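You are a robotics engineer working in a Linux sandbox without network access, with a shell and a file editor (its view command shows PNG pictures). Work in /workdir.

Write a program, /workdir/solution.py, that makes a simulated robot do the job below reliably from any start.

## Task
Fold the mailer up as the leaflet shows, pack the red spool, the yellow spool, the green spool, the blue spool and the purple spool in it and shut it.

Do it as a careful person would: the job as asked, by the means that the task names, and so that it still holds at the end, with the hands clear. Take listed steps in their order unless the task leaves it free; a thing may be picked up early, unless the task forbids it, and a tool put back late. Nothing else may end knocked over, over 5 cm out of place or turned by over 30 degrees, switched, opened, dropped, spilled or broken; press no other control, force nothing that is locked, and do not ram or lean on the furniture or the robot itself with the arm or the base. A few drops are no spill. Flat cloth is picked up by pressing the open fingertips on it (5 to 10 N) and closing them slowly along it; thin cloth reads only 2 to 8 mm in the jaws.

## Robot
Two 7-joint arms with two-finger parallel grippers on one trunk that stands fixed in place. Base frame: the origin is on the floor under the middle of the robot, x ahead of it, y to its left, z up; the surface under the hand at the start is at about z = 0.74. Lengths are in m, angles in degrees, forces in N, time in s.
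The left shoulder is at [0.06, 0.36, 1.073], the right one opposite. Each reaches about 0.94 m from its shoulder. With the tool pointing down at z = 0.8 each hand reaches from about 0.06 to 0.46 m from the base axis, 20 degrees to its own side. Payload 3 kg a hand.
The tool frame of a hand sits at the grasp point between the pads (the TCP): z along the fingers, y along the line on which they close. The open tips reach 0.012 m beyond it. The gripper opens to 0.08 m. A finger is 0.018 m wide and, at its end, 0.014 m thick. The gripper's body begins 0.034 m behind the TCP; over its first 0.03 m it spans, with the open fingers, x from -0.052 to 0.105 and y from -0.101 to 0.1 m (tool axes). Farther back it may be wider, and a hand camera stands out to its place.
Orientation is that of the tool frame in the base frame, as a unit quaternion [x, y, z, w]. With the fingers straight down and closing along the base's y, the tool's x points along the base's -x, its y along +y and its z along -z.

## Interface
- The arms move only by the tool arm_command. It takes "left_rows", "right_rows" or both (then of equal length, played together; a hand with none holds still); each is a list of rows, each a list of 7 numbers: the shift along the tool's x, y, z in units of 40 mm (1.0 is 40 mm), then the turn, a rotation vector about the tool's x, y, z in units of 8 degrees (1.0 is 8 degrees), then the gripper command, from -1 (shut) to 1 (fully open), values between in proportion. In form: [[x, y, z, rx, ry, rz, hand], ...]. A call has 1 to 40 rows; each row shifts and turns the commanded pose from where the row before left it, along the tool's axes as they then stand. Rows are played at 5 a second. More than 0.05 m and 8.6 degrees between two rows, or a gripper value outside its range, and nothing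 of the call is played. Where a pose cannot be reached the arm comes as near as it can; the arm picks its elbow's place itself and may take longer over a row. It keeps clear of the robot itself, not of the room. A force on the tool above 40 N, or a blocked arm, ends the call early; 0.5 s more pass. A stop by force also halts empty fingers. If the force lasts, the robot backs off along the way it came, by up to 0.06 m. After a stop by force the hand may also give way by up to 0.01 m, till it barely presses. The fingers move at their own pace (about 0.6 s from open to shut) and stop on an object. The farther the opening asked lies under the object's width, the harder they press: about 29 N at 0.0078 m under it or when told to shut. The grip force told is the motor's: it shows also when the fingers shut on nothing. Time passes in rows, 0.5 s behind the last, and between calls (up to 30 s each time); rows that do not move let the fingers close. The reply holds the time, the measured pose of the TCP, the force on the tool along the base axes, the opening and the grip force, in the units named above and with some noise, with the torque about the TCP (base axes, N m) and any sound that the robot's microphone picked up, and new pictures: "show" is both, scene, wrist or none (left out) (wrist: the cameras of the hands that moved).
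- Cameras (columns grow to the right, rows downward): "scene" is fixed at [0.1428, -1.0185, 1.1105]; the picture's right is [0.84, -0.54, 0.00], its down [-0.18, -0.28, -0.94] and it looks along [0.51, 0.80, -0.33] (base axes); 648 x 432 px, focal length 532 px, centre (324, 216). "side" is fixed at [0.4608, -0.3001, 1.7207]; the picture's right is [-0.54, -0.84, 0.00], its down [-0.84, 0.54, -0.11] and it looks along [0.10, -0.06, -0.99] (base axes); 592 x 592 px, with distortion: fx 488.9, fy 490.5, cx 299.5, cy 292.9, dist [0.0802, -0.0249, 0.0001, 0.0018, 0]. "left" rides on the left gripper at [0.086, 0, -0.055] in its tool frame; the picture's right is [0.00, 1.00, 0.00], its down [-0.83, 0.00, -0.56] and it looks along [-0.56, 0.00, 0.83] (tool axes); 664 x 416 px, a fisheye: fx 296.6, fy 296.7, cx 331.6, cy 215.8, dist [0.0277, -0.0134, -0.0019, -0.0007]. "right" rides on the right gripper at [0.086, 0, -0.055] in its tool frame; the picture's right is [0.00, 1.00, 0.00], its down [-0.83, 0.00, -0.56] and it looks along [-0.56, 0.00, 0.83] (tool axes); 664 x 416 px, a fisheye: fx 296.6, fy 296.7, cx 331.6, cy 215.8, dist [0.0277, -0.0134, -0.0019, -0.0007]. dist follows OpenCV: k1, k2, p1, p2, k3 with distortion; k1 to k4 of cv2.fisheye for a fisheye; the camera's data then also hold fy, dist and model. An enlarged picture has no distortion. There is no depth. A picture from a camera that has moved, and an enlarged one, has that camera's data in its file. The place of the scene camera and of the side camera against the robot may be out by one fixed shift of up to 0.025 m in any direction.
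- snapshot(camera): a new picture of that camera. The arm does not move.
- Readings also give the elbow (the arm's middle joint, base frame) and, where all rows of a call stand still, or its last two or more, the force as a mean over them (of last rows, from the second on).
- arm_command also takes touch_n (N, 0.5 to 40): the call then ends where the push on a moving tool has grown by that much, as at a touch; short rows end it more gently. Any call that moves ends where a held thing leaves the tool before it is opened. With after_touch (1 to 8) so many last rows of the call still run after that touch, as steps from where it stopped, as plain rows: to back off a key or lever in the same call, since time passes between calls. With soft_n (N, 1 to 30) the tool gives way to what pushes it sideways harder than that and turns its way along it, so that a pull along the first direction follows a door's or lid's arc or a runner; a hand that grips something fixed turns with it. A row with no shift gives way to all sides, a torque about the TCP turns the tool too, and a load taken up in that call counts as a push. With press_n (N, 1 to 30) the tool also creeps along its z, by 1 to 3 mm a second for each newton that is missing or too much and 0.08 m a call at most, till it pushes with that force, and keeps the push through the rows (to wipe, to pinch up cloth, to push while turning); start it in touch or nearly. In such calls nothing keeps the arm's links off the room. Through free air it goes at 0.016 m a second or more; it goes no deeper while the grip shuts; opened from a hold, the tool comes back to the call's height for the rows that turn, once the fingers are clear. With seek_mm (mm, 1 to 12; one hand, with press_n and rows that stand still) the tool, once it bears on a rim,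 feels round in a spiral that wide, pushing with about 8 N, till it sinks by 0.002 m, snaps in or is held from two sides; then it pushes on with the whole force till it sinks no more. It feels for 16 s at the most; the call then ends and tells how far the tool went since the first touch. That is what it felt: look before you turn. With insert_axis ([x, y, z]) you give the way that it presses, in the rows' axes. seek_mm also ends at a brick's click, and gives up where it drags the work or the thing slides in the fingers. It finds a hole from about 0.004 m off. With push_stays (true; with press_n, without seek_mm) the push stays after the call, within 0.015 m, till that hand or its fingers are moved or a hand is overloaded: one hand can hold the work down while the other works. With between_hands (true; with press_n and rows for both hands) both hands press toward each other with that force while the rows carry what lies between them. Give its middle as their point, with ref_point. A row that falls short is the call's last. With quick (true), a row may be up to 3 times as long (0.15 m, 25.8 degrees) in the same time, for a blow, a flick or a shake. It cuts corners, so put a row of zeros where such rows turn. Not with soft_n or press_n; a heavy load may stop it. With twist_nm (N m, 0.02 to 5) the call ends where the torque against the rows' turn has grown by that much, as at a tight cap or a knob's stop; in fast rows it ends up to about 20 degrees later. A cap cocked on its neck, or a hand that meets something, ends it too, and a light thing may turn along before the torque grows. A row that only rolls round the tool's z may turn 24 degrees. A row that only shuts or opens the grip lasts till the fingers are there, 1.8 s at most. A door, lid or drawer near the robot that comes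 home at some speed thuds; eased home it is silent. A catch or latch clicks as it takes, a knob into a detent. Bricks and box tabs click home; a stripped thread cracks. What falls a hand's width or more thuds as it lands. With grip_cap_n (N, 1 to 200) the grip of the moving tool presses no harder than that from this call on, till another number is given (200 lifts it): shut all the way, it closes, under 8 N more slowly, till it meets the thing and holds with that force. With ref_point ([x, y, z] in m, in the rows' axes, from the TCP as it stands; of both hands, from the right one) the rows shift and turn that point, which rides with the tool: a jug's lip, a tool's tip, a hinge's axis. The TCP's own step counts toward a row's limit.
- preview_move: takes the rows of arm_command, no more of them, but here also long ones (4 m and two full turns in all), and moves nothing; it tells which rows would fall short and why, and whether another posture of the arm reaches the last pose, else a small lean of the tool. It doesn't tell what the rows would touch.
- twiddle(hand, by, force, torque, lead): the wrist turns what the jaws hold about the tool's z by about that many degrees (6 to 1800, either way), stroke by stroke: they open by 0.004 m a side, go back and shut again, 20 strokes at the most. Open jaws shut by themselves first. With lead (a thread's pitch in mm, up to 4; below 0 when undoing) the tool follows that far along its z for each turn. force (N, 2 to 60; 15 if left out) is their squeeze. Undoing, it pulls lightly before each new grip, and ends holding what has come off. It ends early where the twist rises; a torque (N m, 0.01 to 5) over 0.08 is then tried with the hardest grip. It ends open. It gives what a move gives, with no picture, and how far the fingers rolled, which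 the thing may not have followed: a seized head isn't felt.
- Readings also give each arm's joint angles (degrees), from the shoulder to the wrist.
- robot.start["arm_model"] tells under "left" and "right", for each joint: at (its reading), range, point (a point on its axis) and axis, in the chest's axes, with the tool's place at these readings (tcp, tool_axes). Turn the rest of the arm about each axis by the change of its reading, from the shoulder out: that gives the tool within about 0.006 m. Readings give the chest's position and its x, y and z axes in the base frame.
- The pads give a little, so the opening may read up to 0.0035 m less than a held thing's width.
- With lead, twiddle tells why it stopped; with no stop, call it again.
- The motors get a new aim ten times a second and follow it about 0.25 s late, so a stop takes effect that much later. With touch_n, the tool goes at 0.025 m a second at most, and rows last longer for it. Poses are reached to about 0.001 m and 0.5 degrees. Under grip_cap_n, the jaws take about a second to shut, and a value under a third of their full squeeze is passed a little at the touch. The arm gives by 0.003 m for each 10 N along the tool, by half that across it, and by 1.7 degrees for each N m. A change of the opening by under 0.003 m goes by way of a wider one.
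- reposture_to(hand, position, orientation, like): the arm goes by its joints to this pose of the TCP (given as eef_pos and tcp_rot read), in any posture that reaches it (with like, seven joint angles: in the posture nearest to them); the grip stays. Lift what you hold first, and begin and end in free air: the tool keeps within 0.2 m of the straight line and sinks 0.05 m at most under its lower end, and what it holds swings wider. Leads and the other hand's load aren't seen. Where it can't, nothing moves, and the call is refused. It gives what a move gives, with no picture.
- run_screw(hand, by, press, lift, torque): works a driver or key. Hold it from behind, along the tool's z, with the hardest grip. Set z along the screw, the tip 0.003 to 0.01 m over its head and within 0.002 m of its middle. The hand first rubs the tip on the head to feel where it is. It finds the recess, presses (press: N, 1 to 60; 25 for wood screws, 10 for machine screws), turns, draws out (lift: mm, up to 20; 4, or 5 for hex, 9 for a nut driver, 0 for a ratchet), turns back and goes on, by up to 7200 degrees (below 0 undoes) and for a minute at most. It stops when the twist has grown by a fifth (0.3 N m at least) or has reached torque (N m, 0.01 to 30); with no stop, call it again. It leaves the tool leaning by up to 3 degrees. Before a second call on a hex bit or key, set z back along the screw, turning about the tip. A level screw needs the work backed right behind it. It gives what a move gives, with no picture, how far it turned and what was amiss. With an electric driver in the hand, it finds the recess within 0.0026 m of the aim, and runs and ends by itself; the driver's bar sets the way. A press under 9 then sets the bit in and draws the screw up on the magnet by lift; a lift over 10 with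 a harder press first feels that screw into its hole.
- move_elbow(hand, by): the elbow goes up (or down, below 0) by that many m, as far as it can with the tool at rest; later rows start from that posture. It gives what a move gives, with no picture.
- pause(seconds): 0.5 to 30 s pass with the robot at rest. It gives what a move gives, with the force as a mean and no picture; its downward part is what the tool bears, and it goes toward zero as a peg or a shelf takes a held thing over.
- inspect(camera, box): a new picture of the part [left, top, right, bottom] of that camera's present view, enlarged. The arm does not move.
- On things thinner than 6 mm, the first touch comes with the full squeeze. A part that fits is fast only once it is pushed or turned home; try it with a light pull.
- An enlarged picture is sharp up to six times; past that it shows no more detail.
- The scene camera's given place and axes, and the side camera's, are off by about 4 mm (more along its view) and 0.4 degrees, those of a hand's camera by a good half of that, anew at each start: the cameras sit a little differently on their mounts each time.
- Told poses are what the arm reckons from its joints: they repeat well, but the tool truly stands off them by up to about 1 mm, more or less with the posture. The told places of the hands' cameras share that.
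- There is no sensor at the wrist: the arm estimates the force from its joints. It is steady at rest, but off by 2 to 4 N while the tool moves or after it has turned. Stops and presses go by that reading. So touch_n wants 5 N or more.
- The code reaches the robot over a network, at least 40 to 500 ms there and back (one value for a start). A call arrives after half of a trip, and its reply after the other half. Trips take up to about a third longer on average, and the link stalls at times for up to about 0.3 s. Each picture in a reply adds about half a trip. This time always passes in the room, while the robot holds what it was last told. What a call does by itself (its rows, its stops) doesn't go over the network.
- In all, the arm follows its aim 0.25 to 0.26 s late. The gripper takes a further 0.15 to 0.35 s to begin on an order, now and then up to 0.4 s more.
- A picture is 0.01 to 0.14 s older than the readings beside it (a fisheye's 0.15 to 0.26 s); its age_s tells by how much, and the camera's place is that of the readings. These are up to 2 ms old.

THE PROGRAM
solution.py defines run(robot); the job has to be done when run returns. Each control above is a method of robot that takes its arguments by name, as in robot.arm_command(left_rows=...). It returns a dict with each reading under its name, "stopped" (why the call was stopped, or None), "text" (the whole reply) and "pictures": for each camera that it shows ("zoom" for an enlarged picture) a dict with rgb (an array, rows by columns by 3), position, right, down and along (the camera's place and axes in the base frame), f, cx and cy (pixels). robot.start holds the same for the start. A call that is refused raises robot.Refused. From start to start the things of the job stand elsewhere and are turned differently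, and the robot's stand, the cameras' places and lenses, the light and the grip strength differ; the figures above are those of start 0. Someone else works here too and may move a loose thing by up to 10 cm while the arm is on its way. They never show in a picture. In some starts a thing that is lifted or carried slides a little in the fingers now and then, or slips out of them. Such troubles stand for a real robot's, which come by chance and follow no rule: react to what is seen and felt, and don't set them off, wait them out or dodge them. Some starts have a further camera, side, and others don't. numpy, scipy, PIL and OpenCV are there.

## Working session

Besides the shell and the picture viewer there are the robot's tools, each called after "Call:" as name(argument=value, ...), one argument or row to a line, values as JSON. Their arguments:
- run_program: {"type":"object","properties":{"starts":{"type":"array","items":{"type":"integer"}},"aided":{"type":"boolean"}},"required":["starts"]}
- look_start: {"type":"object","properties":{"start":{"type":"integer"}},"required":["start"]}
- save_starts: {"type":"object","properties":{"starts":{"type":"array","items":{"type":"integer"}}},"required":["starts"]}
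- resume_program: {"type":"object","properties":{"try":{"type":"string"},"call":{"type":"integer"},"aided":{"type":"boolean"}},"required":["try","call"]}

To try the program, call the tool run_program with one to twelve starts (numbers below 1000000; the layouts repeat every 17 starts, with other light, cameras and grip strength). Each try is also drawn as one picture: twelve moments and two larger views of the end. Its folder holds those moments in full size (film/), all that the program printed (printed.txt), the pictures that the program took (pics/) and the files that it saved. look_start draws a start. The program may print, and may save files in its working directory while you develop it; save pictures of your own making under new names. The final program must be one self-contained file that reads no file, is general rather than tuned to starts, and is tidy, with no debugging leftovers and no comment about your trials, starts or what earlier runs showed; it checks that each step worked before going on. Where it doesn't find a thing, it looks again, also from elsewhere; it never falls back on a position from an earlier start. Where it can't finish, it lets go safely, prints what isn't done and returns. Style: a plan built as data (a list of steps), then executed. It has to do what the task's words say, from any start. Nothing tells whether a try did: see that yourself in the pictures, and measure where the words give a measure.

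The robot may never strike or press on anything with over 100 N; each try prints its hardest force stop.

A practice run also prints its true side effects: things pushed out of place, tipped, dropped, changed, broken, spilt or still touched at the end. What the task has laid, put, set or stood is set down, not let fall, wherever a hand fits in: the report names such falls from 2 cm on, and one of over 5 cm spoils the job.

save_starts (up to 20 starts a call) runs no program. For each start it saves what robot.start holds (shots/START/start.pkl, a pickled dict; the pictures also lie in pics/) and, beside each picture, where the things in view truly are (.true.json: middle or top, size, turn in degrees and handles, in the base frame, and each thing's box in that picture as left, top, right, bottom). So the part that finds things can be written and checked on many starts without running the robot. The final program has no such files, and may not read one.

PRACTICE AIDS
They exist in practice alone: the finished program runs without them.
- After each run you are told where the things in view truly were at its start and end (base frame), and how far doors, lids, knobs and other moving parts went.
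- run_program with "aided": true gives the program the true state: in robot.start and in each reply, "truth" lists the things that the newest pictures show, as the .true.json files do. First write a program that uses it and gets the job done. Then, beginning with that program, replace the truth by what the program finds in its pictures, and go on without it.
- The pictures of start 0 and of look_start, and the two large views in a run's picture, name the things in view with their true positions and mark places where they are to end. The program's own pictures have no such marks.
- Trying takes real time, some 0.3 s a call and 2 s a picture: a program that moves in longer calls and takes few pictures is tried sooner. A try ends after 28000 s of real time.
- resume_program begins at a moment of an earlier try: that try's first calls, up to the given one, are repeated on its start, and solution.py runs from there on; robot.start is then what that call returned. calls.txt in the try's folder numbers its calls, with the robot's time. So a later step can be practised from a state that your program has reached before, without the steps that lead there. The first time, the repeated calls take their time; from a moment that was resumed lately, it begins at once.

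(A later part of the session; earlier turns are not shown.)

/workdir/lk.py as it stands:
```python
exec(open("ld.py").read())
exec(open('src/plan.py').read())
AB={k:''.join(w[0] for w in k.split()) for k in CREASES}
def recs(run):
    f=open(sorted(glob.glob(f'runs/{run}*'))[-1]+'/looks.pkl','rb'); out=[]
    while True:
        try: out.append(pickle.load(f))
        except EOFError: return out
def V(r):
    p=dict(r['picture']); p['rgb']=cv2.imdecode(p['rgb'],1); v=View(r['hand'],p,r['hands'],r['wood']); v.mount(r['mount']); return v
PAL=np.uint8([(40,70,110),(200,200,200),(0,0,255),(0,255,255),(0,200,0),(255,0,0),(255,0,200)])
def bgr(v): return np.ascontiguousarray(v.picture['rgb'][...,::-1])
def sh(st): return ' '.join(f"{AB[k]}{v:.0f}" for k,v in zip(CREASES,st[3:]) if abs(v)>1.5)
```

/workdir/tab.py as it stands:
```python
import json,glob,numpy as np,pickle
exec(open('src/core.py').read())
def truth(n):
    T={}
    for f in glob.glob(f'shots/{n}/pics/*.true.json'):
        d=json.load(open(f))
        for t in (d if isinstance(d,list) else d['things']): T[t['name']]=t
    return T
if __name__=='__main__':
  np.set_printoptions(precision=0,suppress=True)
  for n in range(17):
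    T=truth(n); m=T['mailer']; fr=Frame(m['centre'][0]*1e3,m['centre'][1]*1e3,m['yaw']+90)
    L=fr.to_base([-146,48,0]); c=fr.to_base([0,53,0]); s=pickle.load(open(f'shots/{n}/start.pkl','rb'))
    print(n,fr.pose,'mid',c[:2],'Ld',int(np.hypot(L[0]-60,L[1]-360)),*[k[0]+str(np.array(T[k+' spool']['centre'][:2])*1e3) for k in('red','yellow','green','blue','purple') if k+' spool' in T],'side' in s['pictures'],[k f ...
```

```bash
cd /workdir && ./lg 054_start28 | cut -c1-200 | tail -70
```

```text
## roll the inner wall over 133
 .134 226s 481,-179,0 fw14 wt3 lfe73 rs78 rfe71 t0 | [-42 -163 72] F[-4 -5 1] o0 j-18 | [66 42 72] F[-0 -2 -0] o0 j-66
 .135 227s 481,-179,0 fw14 wt3 ls78 lfe73 rs78 t0 | [-107 -66 92] F[-5 -4 3] o0 j-15 | [66 82 93] F[-1 -2 1] o0 j-61
 .136 229s 481,-179,0 ls78 lfe73 rs78 t0 | [-151 0 105] F[-5 -4 -0] o0 j-13 | [65 108 108] F[0 -2 -0] o0 j-58
 look138 l r 0.79 err [-0 -0.3 -0.2] 481,-179,-0 fw14 wt3 ls86 lfe67 rs78 rfe71
 .139 230s 481,-179,0 fw14 wt3 ls78 lfe73 rs78 t0 | [-109 -62 94] F[-6 -3 3] o42 j-15 | [65 108 79] F[-0 -3 1] o0 j-61
 .140 232s 481,-179,0 fw14 wt3 lfe73 rs78 t0 | [-48 -154 77] F[-5 -2 1] o42 j-18 | [65 108 36] F[0 -2 -1] o0 j-65
 .141 233s 481,-179,0 fw14 wt3 rs78 t0 | [-7 -216 65] F[-4 -4 2] o42 j-20 | [66 109 8] F[-0 -2 0] o0 j-68
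 .142 234s 481,-179,0 fw14 wt3 rs78 t0 | [-7 -216 65] F[-4 -4 2] o42 j-20 | [66 108 5] F[1 -2 2] o0 j-68
 .143 235s 481,-179,0 fw14 wt3 rs78 t0 | [-7 -216 66] F[-4 -4 2] o42 j-20 | [66 108 4] F[2 -5 12] o0 j-68
 .144 236s 481,-179,0 fw14 wt3 rs78 t0 | [-7 -216 66] F[-4 -4 2] o42 j-20 | [66 108 4] F[2 -7 17] o0 j-68
 look145 l 0.97 err [1.7 0.6 -0 ] 483,-178,-0 fw16 wt3 ls79 lfe73 rs76 rfe71
 .146 237s 481,-179,0 fw14 wt3 lfe73 rs78 t0 | [-5 -210 17] F[-6 -3 2] o42 j-23 | [66 108 4] F[2 -4 17] o0 j-68
 .147 238s 481,-179,0 fw14 wt3 lfe73 rs78 t0 | [-7 -210 17] F[-5 -2 2] o42 j-23 | [66 108 4] F[2 -4 17] o0 j-68
 .148 239s 481,-178,0 fw17 wt3 lfe73 rs78 rfe71 t0 | [-4 -191 21] F[-7 -8 3] o41 j-21 | [67 108 4] F[1 -3 17] o0 j-68
 .149 240s 482,-179,0 fw22 wt12 iw8 lfe73 rs78 rfe71 t0 | [-5 -179 39] F[-7 -14 6] o40 j-20 | [66 109 4] F[1 1 15] o0 j-68
 .150 242s 483,-179,0 fw20 wt37 iw16 lfe73 rs78 rfe71 t0 | [-5 -160 52] F[-5 -10 7] o41 j-20 | [66 108 4] F[1 2 15] o0 j-68
 .151 243s 483,-179,0 fw31 wt45 iw14 lfe73 rs78 rfe71 t0 | [-5 -144 57] F[-4 -9 5] o41 j-19 | [66 108 4] F[1 1 15] o0 j-68
 .152 244s 483,-179,0 fw48 wt50 iw13 lfe75 rs76 rfe76 t0 | [-5 -122 67] F[-6 -8 3] o42 j-18 | [66 108 4] F[1 1 15] o0 j-68
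 .153 245s 483,-179,0 fw69 wt51 iw12 lfe82 rs76 rfe83 t0 | [-5 -98 70] F[-6 -6 3] o42 j-18 | [66 108 4] F[1 0 16] o0 j-68
 .154 246s 483,-179,0 fw85 wt52 iw12 lfe100 rs77 rfe96 t0 | [-5 -79 65] F[-7 -7 8] o42 j-18 | [66 108 4] F[2 1 15] o0 j-68
 look156 l r 0.67 err [-0.6 0.3 0.1] 482,-179,0 fw84 wt68 iw12 ls77 lfe86 rs78 rfe86
 .157 248s 483,-179,0 wt63 iw14 lfe108 rfe103 t0 | [-5 -71 56] F[-8 -5 10] o42 j-19 | [66 108 4] F[1 1 15] o0 j-68
 .158 250s 483,-179,0 wt78 iw13 lfe105 rfe99 t0 | [-5 -66 49] F[-8 -8 10] o37 j-19 | [66 108 4] F[1 1 15] o0 j-68
 .159 251s 483,-179,0 wt81 iw13 lfe97 rfe96 t0 | [-4 -54 47] F[-4 -7 5] o37 j-19 | [66 108 4] F[1 1 15] o0 j-68
 .160 252s 483,-179,0 wt98 iw16 lfe93 rfe93 t0 | [-5 -50 35] F[-6 -4 7] o38 j-19 | [66 108 4] F[1 1 15] o0 j-68
 .161 254s 483,-179,0 wt98 iw35 t0 | [-5 -52 25] F[-7 -5 9] o32 j-20 | [66 108 4] F[2 1 15] o0 j-68
 .162 255s 483,-179,0 wt98 iw47 t0 | [-5 -52 13] F[-5 -6 7] o32 j-20 | [66 108 4] F[1 2 14] o0 j-68
 .163 256s 483,-179,0 wt98 iw50 t0 | [-5 -52 10] F[-5 -6 7] o32 j-20 | [66 108 4] F[1 1 15] o0 j-68
 .164 258s 482,-179,0 wt97 iw61 t0 | [-5 -55 8] F[-1 -1 3] o25 j-20 | [66 109 4] F[1 0 15] o0 j-68
 .165 259s 481,-178,0 wt75 iw95 t0 | [-4 -59 9] F[-4 1 6] o16 j-21 | [67 109 4] F[0 -1 16] o0 j-68
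 .166 260s 482,-178,0 wt72 iw108 t0 | [-4 -64 9] F[-5 -5 8] o9 j-20 | [67 108 4] F[0 -1 16] o0 j-68
 .167 262s 482,-178,0 wt77 iw102 t0 | [-5 -62 8] F[-5 -3 3] o16 j-20 | [67 108 4] F[0 -1 16] o0 j-68
 .168 263s 482,-178,0 wt79 iw102 t0 | [-5 -63 11] F[-8 -6 3] o9 j-20 | [67 108 4] F[1 -1 16] o0 j-68
 .169 265s 482,-178,0 wt79 iw102 t0 | [-5 -63 11] F[-8 -6 3] o9 j-20 | [67 108 4] F[1 -1 16] o0 j-68
13.7
 .170 266s 482,-178,0 wt79 iw102 t0 | [-5 -63 11] F[-10 -8 10] o9 j-20 | [67 108 4] F[1 -1 15] o0 j-68
 TEXT heard: click, click
 .171 266s 482,-178,0 wt80 iw100 t0 | [-5 -63 10] F[-13 -9 15] o9 j-20 | [67 108 4] F[1 -0 15] o0 j-68
 .172 268s 482,-178,0 wt80 iw100 t0 | [-4 -63 9] F[-10 -9 17] o9 j-20 | [67 108 4] F[0 -0 15] o0 j-68
 .173 268s 482,-178,0 wt80 iw100 t0 | [-3 -63 7] F[-9 -8 17] o9 j-20 | [67 108 4] F[0 -0 15] o0 j-68
 .174 270s 482,-178,0 wt80 iw99 t0 | [-5 -62 5] F[-5 -3 1] o30 j-20 | [67 108 4] F[0 -1 16] o0 j-68
 .175 271s 482,-178,0 wt80 iw99 t0 | [-5 -62 7] F[-5 -4 1] o30 j-20 | [67 108 4] F[0 -1 16] o0 j-68
 .176 272s 482,-178,0 wt80 iw99 t0 | [-5 -62 7] F[-5 -4 1] o30 j-20 | [67 108 4] F[0 -1 16] o0 j-68
```

```bash
cd /workdir && ./lg 050_start31 | sed -n '/## raise/,$p' | cut -c1-190
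```

```text
## raise the back wall and the lid 162 344
 .163 346s 484,-243,-7 wt86 iw93 t0 | [-40 -62 69] F[1 -2 -6] o34 j-23 | [119 244 46] F[3 2 -1] o0 j-44
 look164 l 0.85 err [1 -0.3 0.4] 485,-243,-7 wt76 iw102 ls80 rs95 rbe98
 .165 348s 484,-243,-7 wt86 iw93 t0 | [-41 -63 9] F[1 -2 -5] o34 j-25 | [119 244 46] F[3 2 -1] o0 j-44
 .166 352s 481,-243,-7 wt87 iw94 t17 | [-40 -61 6] F[2 -0 -8] o9 j-41 | [118 247 46] F[3 2 -2] o0 j-44
 .167 354s 482,-240,-5 wt87 iw94 bw51 l-2 rw-2 t16 | [-40 -61 6] F[-1 -4 -5] o10 j-41 | [76 245 47] F[5 7 -2] o0 j-45
 .168 357s 487,-241,-4 wt87 iw94 bw33 l12 t3 | [-40 -63 5] F[-5 -6 11] o10 j-26 | [77 222 89] F[5 3 -4] o0 j-45
 .169 361s 482,-245,-7 wt87 iw93 bw93 l21 t3 | [-40 -63 4] F[-5 -11 12] o9 j-27 | [65 25 168] F[10 14 11] o0 j-48
 .170 364s 482,-245,-8 wt87 iw93 bw93 l22 t3 | [-39 -64 4] F[-6 -14 14] o9 j-27 | [64 26 168] F[12 13 10] o0 j-48
 .171 369s 484,-245,-7 wt87 iw93 bw93 t0 | [-39 -63 4] F[-1 -6 11] o9 j-26 | [174 207 122] F[3 2 -2] o0 j-42
 .172 372s 484,-242,-7 wt86 iw93 bw93 t0 | [-39 -63 69] F[1 -2 -7] o34 j-23 | [177 207 121] F[3 2 -3] o0 j-42
 .173 375s 484,-242,-7 bw43 l8 rbe94 t0 | [-169 69 215] F[1 1 -4] o60 j-10 | [171 70 214] F[1 3 -1] o60 j-43
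 look175 l r 0.78 err [2.4 -0.3 -0.1] 486,-242,-7 wt87 iw93 bw47 l5 lbe95 rs93 rbe96
## fold the wings and the flap in 175 375
 .176 382s 484,-242,-7 bw43 l8 rbe94 t0 | [-113 149 95] F[2 -1 -3] o3 j23 | [113 150 95] F[2 -1 -0] o3 j-20
 .177 387s 483,-242,-7 bw43 l8 rbe94 rw110 t0 | [-113 150 95] F[3 0 -4] o3 j23 | [78 131 111] F[-2 0 -1] o3 j-54
 .178 390s 483,-242,-7 bw43 l8 rbe94 rw111 t0 | [-113 150 95] F[2 -0 -5] o3 j23 | [77 131 111] F[-3 1 -1] o3 j-54
 .179 399s 484,-241,-7 bw42 l9 rbe94 rw118 t0 | [-114 150 95] F[-3 0 -2] o3 j23 | [79 142 102] F[5 -0 -1] o34 j-18
 .180 401s 484,-242,-7 bw43 l8 rbe94 rw172 t0 | [-114 150 95] F[-3 -0 -3] o3 j23 | [72 148 97] F[4 -1 -1] o5 j-19
 .181 407s 483,-242,-7 bw42 l9 lw112 rbe94 rw172 t1 | [-77 131 111] F[-5 2 -1] o3 j1 | [71 149 97] F[5 -1 -2] o5 j-19
 .182 409s 483,-242,-7 bw42 l9 lw112 rbe94 rw172 t1 | [-77 132 111] F[-3 1 -2] o3 j1 | [71 149 97] F[4 -0 -1] o5 j-19
 .183 419s 486,-243,-10 bw40 l10 lw98 rbe94 rw172 t2 | [-93 139 102] F[-14 -1 -2] o33 j24 | [69 151 97] F[15 1 -2] o5 j-19
 .184 421s 486,-245,-8 bw42 l8 lw172 rbe94 rw172 t1 | [-85 149 97] F[-14 -1 -4] o3 j24 | [73 148 97] F[16 -0 -2] o5 j-19
 .185 430s 483,-258,-7 bw43 l8 lw172 rbe94 rw104 t1 | [-87 147 97] F[-1 -1 -2] o3 j24 | [33 191 149] F[-4 -1 2] o3 j11
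 .186 432s 483,-258,-7 bw43 l8 lw172 rbe94 rw104 t1 | [-87 147 97] F[-2 -1 -2] o3 j24 | [33 191 149] F[-4 -1 3] o3 j11
 .187 436s 483,-257,-7 bw44 l9 f103 lw172 rbe94 rw104 t1 | [-86 147 97] F[1 -2 -4] o3 j24 | [35 152 140] F[-1 -1 4] o3 j138
 .188 438s 484,-256,-7 bw44 l8 f54 lw172 rbe94 rw104 t0 | [-85 147 97] F[-2 -1 -3] o3 j24 | [35 167 154] F[-2 -3 2] o3 j60
 .189 441s 484,-257,-7 bw45 l7 f54 lw104 rbe94 rw104 t0 | [-157 140 102] F[0 -1 -3] o33 j25 | [34 167 154] F[-3 -2 2] o3 j60
 .190 444s 484,-257,-7 bw45 l7 f52 lw104 rw104 t0 | [-157 140 101] F[1 0 -4] o33 j25 | [33 153 201] F[-4 -3 1] o25 j58
 .191 449s 484,-257,-7 bw44 l7 f52 lw104 rbe94 rw104 t0 | [-185 67 216] F[1 -2 -3] o60 j-9 | [156 68 215] F[3 1 -3] o60 j1
 look193 l r 0.84 err [0.7 0.9 -0 ] 485,-256,-7 wt87 iw93 bw44 l8 f56 ls93 lbe94 lw102 rbe97 rw102
## pack the red spool 193 449
 .194 453s 484,-257,-7 bw45 l7 f52 lw104 t0 | [-185 67 216] F[0 -2 -3] o60 j-9 | [421 -83 75] F[2 4 -3] o64 j0
 spools r red[1.1 -0.5]
 .196 457s 484,-257,-7 bw44 l7 f52 lw104 t0 | [-185 67 216] F[-0 -1 -3] o60 j-9 | [423 -81 7] F[1 4 -4] o37 j-0
 .197 461s 484,-257,-7 wt86 iw93 bw45 lw104 t0 | [-185 67 216] F[1 -1 -4] o60 j-9 | [-50 -7 65] F[3 5 -3] o37 j-11
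 .198 465s 484,-257,-7 wt86 iw93 bw45 lw104 t0 | [-185 68 215] F[0 0 -4] o60 j-9 | [-49 -7 76] F[2 6 -2] o45 j-10
 spools r red[1.7 3.1]
 look200 r 0.89 err [-1 -1 0.1] 483,-258,-7 wt83 iw93 bw42 l8 f52 lbe95 lw103 rbe94 rw104
 .201 468s 484,-257,-7 bw44 l7 f51 lw104 rbe94 rw104 t0 | [-185 67 216] F[-0 -0 -3] o60 j-9 | [241 -10 80] F[2 4 -2] o64 j-2
## pack the yellow spool 201 468
 .202 470s 484,-257,-7 bw44 l7 f51 lw104 rw104 t0 | [-185 67 216] F[0 -2 -5] o60 j-9 | [358 158 75] F[2 4 -5] o64 j-6
 spools r yellow[1.7 -4.5] green[0.7 -0.5]
 .204 474s 484,-257,-7 bw45 l7 f51 lw104 t0 | [-185 67 216] F[-2 -1 -6] o60 j-9 | [361 162 7] F[3 5 -3] o37 j-6
 .205 478s 484,-257,-7 wt86 iw93 bw45 rbe94 t0 | [-185 67 216] F[1 0 -3] o60 j-9 | [-0 -8 64] F[3 4 -3] o37 j-9
 .206 482s 484,-257,-7 wt86 iw93 bw45 rbe94 t0 | [-185 67 216] F[0 1 -7] o60 j-9 | [1 -8 75] F[1 4 -3] o45 j-8
 spools r red[3.5 8.8] yellow[3.9 -0.2]
 look208 r 0.76 err [0.5 1.4 0.1] 485,-256,-7 wt84 iw93 bw42 l8 f52 ls94 lw104 rbe94 rw103
 .209 485s 484,-257,-7 bw44 l7 f51 lw104 rbe94 rw104 t0 | [-185 67 216] F[-0 -1 -6] o60 j-9 | [241 -10 80] F[2 4 -2] o64 j-1
## pack the green spool 209 485
 .210 488s 484,-257,-7 bw45 l7 f51 lw104 t0 | [-185 67 216] F[0 -1 -6] o60 j-9 | [375 229 75] F[2 5 -4] o64 j-1
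 spools r green[0.6 -0.9]
 .212 491s 484,-257,-7 bw45 l7 f51 lw104 t0 | [-185 67 216] F[0 -0 -5] o60 j-9 | [376 230 6] F[3 4 -3] o37 j-2
 .213 495s 484,-257,-7 wt86 iw93 bw45 rbe94 rw104 t0 | [-185 67 216] F[1 -0 -5] o60 j-9 | [49 -6 63] F[3 3 -3] o37 j-6
 .214 499s 484,-257,-7 wt86 iw93 bw45 rbe94 rw104 t0 | [-185 67 216] F[-0 -1 -4] o60 j-9 | [50 -6 74] F[4 3 -2] o45 j-4
 spools r green[0.7 3.9]
 look216 r 0.81 err [0.6 0.4 -0.1] 485,-257,-7 wt85 iw93 bw44 l8 f51 ls93 lw104 rbe94 rw104
 .217 502s 484,-257,-7 bw44 l7 f51 lw104 rbe94 rw104 t0 | [-185 67 216] F[1 -2 -5] o60 j-9 | [240 -10 80] F[3 3 -2] o64 j0
## pack the blue spool 217 502
 .218 505s 484,-257,-7 bw44 lw104 rbe94 rw104 t0 | [-243 -5 75] F[-0 2 -2] o64 j-5 | [240 -10 80] F[3 4 -2] o64 j-0
 spools l blue[-0.4 1 ] purple[1.5 0.6]
 .220 508s 484,-257,-7 bw44 lw104 rbe94 rw104 t0 | [-244 -6 6] F[1 1 -1] o37 j-6 | [240 -10 80] F[3 5 -1] o64 j-0
 .221 511s 484,-257,-7 wt86 iw93 bw45 l7 rbe94 rw104 t0 | [31 31 63] F[-2 1 -2] o37 j-7 | [240 -10 80] F[3 4 -2] o64 j-0
 .222 515s 484,-257,-7 wt86 iw93 bw45 l7 rbe94 rw104 t0 | [31 32 74] F[-1 1 -2] o45 j-7 | [240 -10 80] F[3 4 -2] o64 j-0
 spools l red[6.1 5.6] green[3.6 -1.2] blue[3.9 -0.2]
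 look224 l 0.70 err [-3.3 0.4 -0.2] 481,-257,-7 fw93 wt86 iw93 bw42 l7 f51 lw105 rs95 rbe94 rw104
 .225 518s 484,-257,-7 bw45 lw104 rbe94 rw104 t0 | [-241 -10 80] F[-0 2 -2] o64 j-5 | [240 -9 79] F[2 4 -2] o64 j-0
## pack the purple spool 225 518
 .226 520s 484,-257,-7 bw45 lw104 rbe94 rw104 t0 | [-229 69 74] F[-1 -1 -2] o64 j-4 | [240 -9 80] F[3 4 -2] o64 j-0
 spools l purple[0.9 0.8]
 .228 524s 484,-257,-7 bw45 lw104 rbe94 rw104 t0 | [-229 69 6] F[-0 3 -3] o37 j-5 | [240 -9 80] F[3 4 -3] o64 j-0
 .229 527s 484,-257,-7 wt86 iw93 bw45 l7 lw104 rbe94 t0 | [-31 32 65] F[-0 0 -3] o37 j-7 | [240 -9 80] F[2 4 -2] o64 j-0
 .230 530s 484,-257,-7 wt86 iw93 bw45 l7 lw104 rbe94 t0 | [-31 32 76] F[-1 2 -2] o45 j-6 | [240 -9 79] F[2 4 -3] o64 j-0
 spools l red[6 1.1] green[2.1 -3 ] blue[3.2 -2.1] purple[4.4 0.8]
 look232 l 0.93 err [-2.7 2.4 0 ] 481,-255,-7 fw93 wt87 iw93 bw41 l7 f51 ls94 lw104 rs93 rbe94 rw104
 .233 533s 484,-257,-7 bw45 lw104 rbe94 rw104 t0 | [-239 -10 80] F[1 1 -0] o64 j-5 | [240 -9 79] F[3 4 -3] o64 j-0
## shut the lid 233 533
 .234 536s 484,-257,-7 bw44 l7 f51 lw104 rbe94 rw104 t0 | [-170 71 216] F[-1 -1 -4] o60 j-10 | [169 70 214] F[1 2 -1] o60 j-0
 look236 l r 0.83 err [0.8 0.9 0 ] 485,-256,-7 wt87 iw93 bw43 l9 f56 ls93 lbe93 lw104 rs93 rbe98 rw104
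 .237 541s 484,-257,-7 wt86 iw93 bw44 l7 f51 rw104 t0 | [-108 -69 56] F[-1 1 -3] o80 j-69 | [29 215 215] F[3 4 -3] o0 j-8
 .238 542s 484,-257,-7 wt86 iw93 bw44 l7 f51 rw104 t0 | [-108 -67 46] F[-5 -1 10] o79 j-66 | [29 215 216] F[3 5 -3] o0 j-8
 .239 548s 484,-258,-7 bw91 l52 f51 lw103 rbe94 rw103 t0 | [-108 -68 46] F[-5 -2 10] o79 j-66 | [17 45 81] F[5 5 -4] o80 j-6
 .240 550s 481,-258,-8 wt86 iw93 bw91 l50 f51 rbe94 rw103 t0 | [-15 -108 76] F[-0 -1 -3] o76 j-28 | [16 48 80] F[3 4 -2] o80 j-6
 look241 l 0.88 err [-1.3 0.9 0.6] 480,-257,-7 iw93 bw91 l50 f51 ls95 lw104 rs95 rbe94 rw104
 .242 554s 476,-258,-9 wt86 iw93 bw91 l67 f51 rbe94 rw103 t0 | [-13 -104 76] F[1 -0 -4] o76 j-28 | [17 42 56] F[3 4 -1] o80 j-6
 .243 558s 483,-259,-8 wt86 iw93 bw89 l72 f107 rbe94 rw103 t0 | [-15 -59 60] F[-2 -3 -2] o76 j-27 | [18 35 56] F[4 7 -5] o80 j-6
 .244 560s 483,-259,-8 wt86 iw93 bw89 l78 f102 rbe94 rw103 t0 | [-16 -62 51] F[-1 -2 -4] o76 j-27 | [18 36 47] F[4 8 1] o80 j-7
 .245 561s 480,-259,-8 wt86 iw93 bw87 l81 f93 rbe94 rw103 t0 | [-16 -99 59] F[-2 2 -4] o76 j-29 | [18 37 46] F[5 5 0] o80 j-7
 .246 563s 481,-259,-8 wt86 iw93 bw87 l90 f89 rw103 t0 | [-16 -101 59] F[-1 2 -4] o76 j-29 | [18 39 35] F[4 1 -2] o80 j-7
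 .247 564s 482,-259,-8 wt86 iw93 bw87 l93 f86 rw103 t0 | [-16 -102 59] F[-1 1 -4] o76 j-29 | [18 39 30] F[4 1 1] o80 j-7
 .248 568s 482,-259,-8 wt86 iw93 bw87 l94 f86 rw103 t0 | [-16 -101 59] F[-1 1 -5] o76 j-29 | [18 39 29] F[4 2 -1] o80 j-7
 .249 570s 482,-259,-8 wt86 iw93 bw87 l94 f86 t0 | [-16 -101 59] F[-2 2 -4] o76 j-29 | [18 45 101] F[2 3 -4] o80 j-5
 .250 572s 482,-259,-8 bw87 l94 lw103 rw103 t0 | [-172 68 213] F[2 -0 -5] o60 j-8 | [169 69 214] F[1 3 -3] o60 j1
 look252 l r 0.88 err [1.2 0.2 0.1] 483,-259,-8 iw93 bw88 l94 f88 ls99 lw103 rs99 rbe94 rw103
## take the hands away 252 572
 .253 575s 482,-259,-8 bw87 l94 lw103 rw103 t0 | [-172 68 213] F[1 -1 -5] o60 j-8 | [169 69 214] F[1 3 -3] o60 j1
 .254 577s 482,-259,-8 bw87 l94 lw103 rw103 t0 | [-172 68 213] F[2 -1 -5] o60 j-8 | [169 69 214] F[1 3 -3] o60 j1
 .255 579s 482,-259,-8 wt86 bw87 l94 lw103 t0 | [-171 69 213] F[1 -0 -6] o60 j-8 | [343 157 216] F[1 4 -2] o70 j1
 .256 582s 482,-259,-8 bw87 l94 rw103 t0 | [-460 -26 215] F[-0 -2 -5] o70 j0 | [343 157 215] F[1 3 -2] o70 j1
```

```bash
cd /workdir && ls runs/050_start31 runs/050_start31/film | head -40; cat ld.py; sed -n '14,60p' lk.py; cat v1.py; ls *.py
```

```text
runs/050_start31:
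calls.txt
film
film.png
jobs.pkl
log.txt
looks.pkl
pics
printed.txt
solution.py

runs/050_start31/film:
00_0s.png
01_26s.png
02_52s.png
03_85s.png
04_115s.png
05_149s.png
06_188s.png
07_240s.png
08_299s.png
09_372s.png
10_468s.png
11_582s.png
import os,time,sys
from tab import *
for f in ('model','eyes','fold','carry'): exec(open(f'/workdir/src/{f}.py').read())
np.set_printoptions(precision=1,suppress=True,linewidth=220)
COL=['red','yellow','green','blue','purple']
class R_:
    def __init__(s,st): s.start=st
def draw(view,state,k=1,reach=2.5):
    im=cv2.resize(np.ascontiguousarray(view.picture['rgb'][...,::-1]),None,fx=k,fy=k,interpolation=cv2.INTER_CUBIC); sh=Shape(state); e=find_edges(view,sh,reach)
    for p,o,n in zip(view.project(sh.marks[e.marks]),e.offsets,e.noise): cv2.circle(im,tuple(int(v) for v in ((p+.5)*k-.5)*16),20,(0,255,0) if abs(o/n)<2.5 else (0,0,255),-1,cv2.LINE_AA,4)
    return im
def sheet(ims,cols,f='tmp/a.png'):
    ims=list(ims)
    while len(ims)%cols: ims.append(ims[0]*0)
    cv2.imwrite(f,np.vstack([np.hstack(ims[i:i+cols]) for i in range(0,len(ims),cols)]))
# replay looks offline
exec(open("lk.py").read())
def groups(run):
    G={}
    for r in recs(run):
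        if r['look']: G.setdefault(r['look'][0],[]).append(r)
    return G
dry.py
ed.py
kin.py
ld.py
lk.py
mont.py
ortho_all.py
solution.py
t1.py
t2.py
t3.py
t4.py
t5.py
tab.py
v1.py
x1.py
x2.py
x3.py
```

View /workdir/runs/050_start31/film.png

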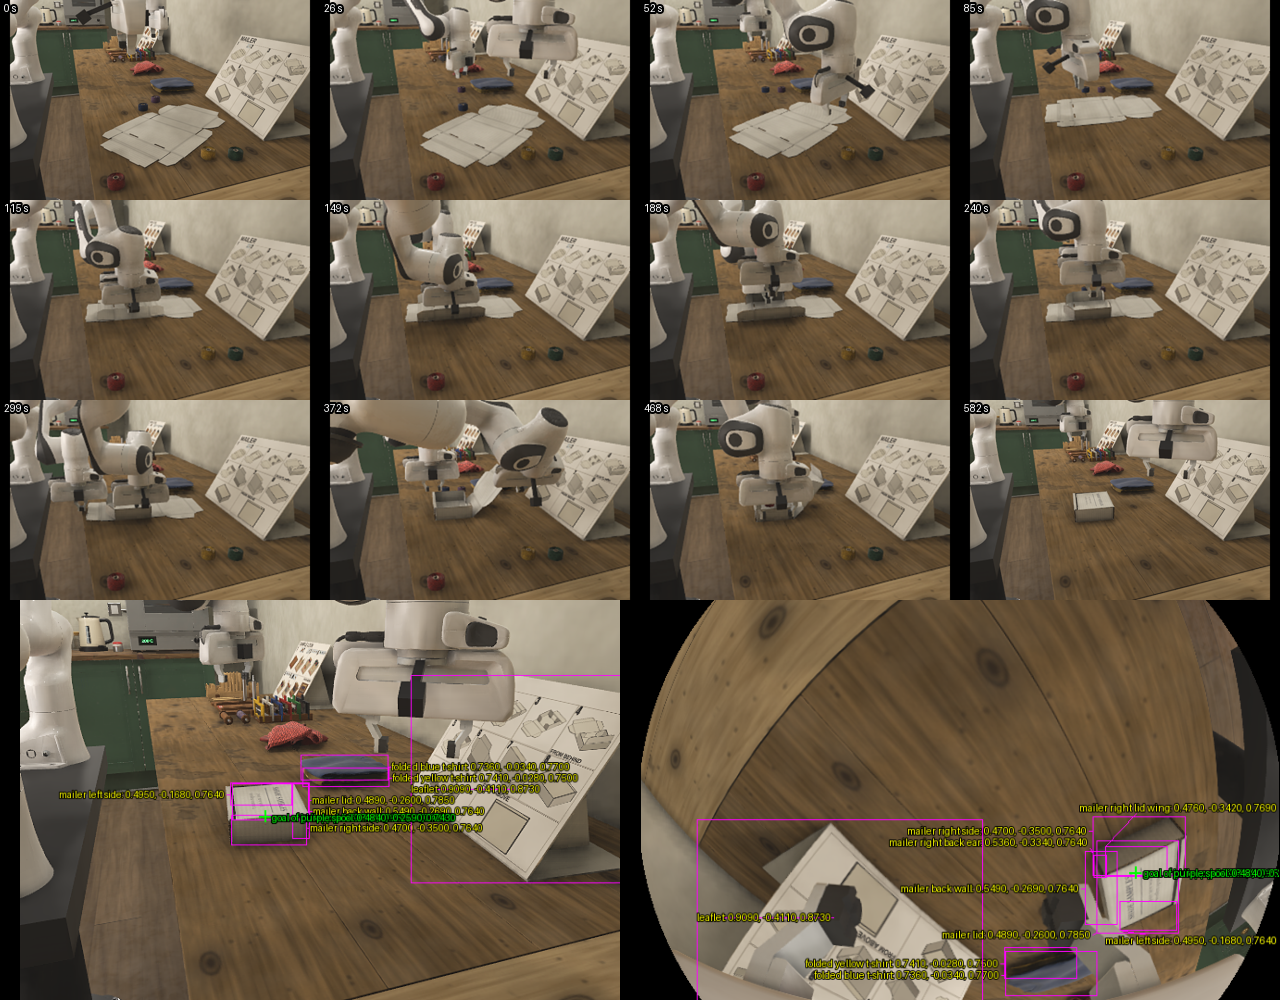

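```bash
cd /workdir && for r in 050_start28 050_start29 050_start31; do echo == $r; ./lg $r | grep -B2 -A2 'heard' | cut -c1-170; done; ./lg 050_start29 | sed -n '/## seat/,/## fold the wings/p' | cut -c1-170; grep -rh "heard" runs/*/log.txt | sort | uniq -c | sort -rn | head
```

```text
== 050_start28
 .142 257s 484,-179,0 wt76 iw103 t0 | [-2 -67 64] F[-4 -3 1] o0 j-14 | [66 96 4] F[-2 -5 21] o0 j-69
 look143 l 0.86 err [-0.4 1.4 -0.3] 484,-178,-0 fw96
 TEXT heard: click, click
 .144 259s 484,-179,0 wt85 iw94 t0 | [1 -60 49] F[-11 -6 23] o0 j-15 | [66 96 4] F[-2 -4 20] o0 j-69
 .145 260s 484,-179,0 wt86 iw94 t0 | [-0 -62 65] F[-4 -4 2] o0 j-15 | [66 96 4] F[-2 -5 20] o0 j-69
== 050_start29
== 050_start31
 .159 340s 484,-243,-7 wt76 iw102 rbe94 t0 | [-2 -67 65] F[1 -1 -5] o0 j-23 | [67 96 5] F[5 -0 23] o0 j-70
 look160 l 0.13 err [-3.2 3.5 2.6] 481,-239,-4 bw4 rbe96
 TEXT heard: click, click
 .161 342s 484,-243,-7 wt85 iw94 rbe94 t0 | [0 -60 49] F[-7 -4 15] o0 j-24 | [67 96 5] F[5 1 22] o0 j-70
 .162 344s 484,-243,-7 wt86 iw93 rbe94 t0 | [0 -62 64] F[2 0 -4] o0 j-23 | [67 97 5] F[5 0 23] o0 j-70
## seat the tabs 131 262
 .132 263s 473,-211,-3 wt70 iw108 t0 | [-3 -66 62] F[1 0 -2] o0 j-16 | [66 96 5] F[2 -1 23] o0 j-70
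 look133 l 0.34 err [-1.3 -2.5 -0.5] 472,-213,-3 bw5 ls87
 .134 265s 473,-211,-3 wt70 iw108 t0 | [1 -62 50] F[-8 -6 23] o0 j-17 | [66 96 5] F[2 1 22] o0 j-70
 .135 266s 473,-211,-3 wt70 iw108 t0 | [0 -63 64] F[1 -0 0] o0 j-17 | [66 96 5] F[2 0 23] o0 j-70
## raise the back wall and the lid 135 266
 .136 268s 472,-212,-3 wt70 iw108 t0 | [-41 -62 69] F[0 -1 -0] o34 j-16 | [118 244 45] F[-0 3 2] o0 j-44
 look137 l 0.71 err [0.2 -1.4 0.4] 472,-213,-3 wt70 iw108 ls79
 .138 270s 472,-212,-3 wt70 iw108 t0 | [-39 -63 9] F[2 -2 -1] o34 j-19 | [118 245 46] F[-1 3 0] o0 j-44
 .139 274s 471,-210,-3 wt71 iw109 t17 | [-39 -62 6] F[0 -1 -2] o9 j-35 | [120 246 45] F[-1 2 0] o0 j-44
 .140 276s 471,-208,-1 wt71 iw109 bw50 l-2 rw-2 t16 | [-39 -62 6] F[-1 -4 -3] o9 j-35 | [77 244 49] F[3 3 -0] o0 j-45
 .141 279s 476,-209,0 wt73 iw107 bw34 l12 t2 | [-40 -64 4] F[-5 -4 18] o9 j-20 | [79 221 90] F[2 2 -1] o0 j-45
 .142 283s 471,-214,-4 wt75 iw105 bw93 l22 t3 | [-39 -64 4] F[-5 -10 16] o9 j-21 | [64 26 168] F[6 15 12] o0 j-49
 .143 286s 470,-214,-4 wt79 iw102 bw93 l22 t2 | [-40 -63 3] F[-5 -11 15] o9 j-21 | [64 26 168] F[6 14 10] o0 j-48
 .144 290s 473,-213,-3 wt79 iw101 bw93 t0 | [-39 -64 3] F[-3 -4 16] o9 j-19 | [176 205 123] F[-1 2 -1] o0 j-41
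 .145 293s 472,-211,-3 wt79 iw100 bw93 t0 | [-40 -63 69] F[0 -1 -1] o34 j-17 | [178 207 122] F[-0 1 -0] o0 j-41
 .146 296s 472,-211,-3 bw43 l8 t0 | [-170 69 214] F[2 -0 -1] o60 j-5 | [170 70 215] F[-0 -1 1] o60 j-43
 look148 l r 0.88 err [0.6 0.4 0.2] 473,-211,-3 wt70 iw108 bw45 l7
## fold the wings and the flap in 148 296
      5   TEXT heard: click, click
      1   TEXT heard: thud
```

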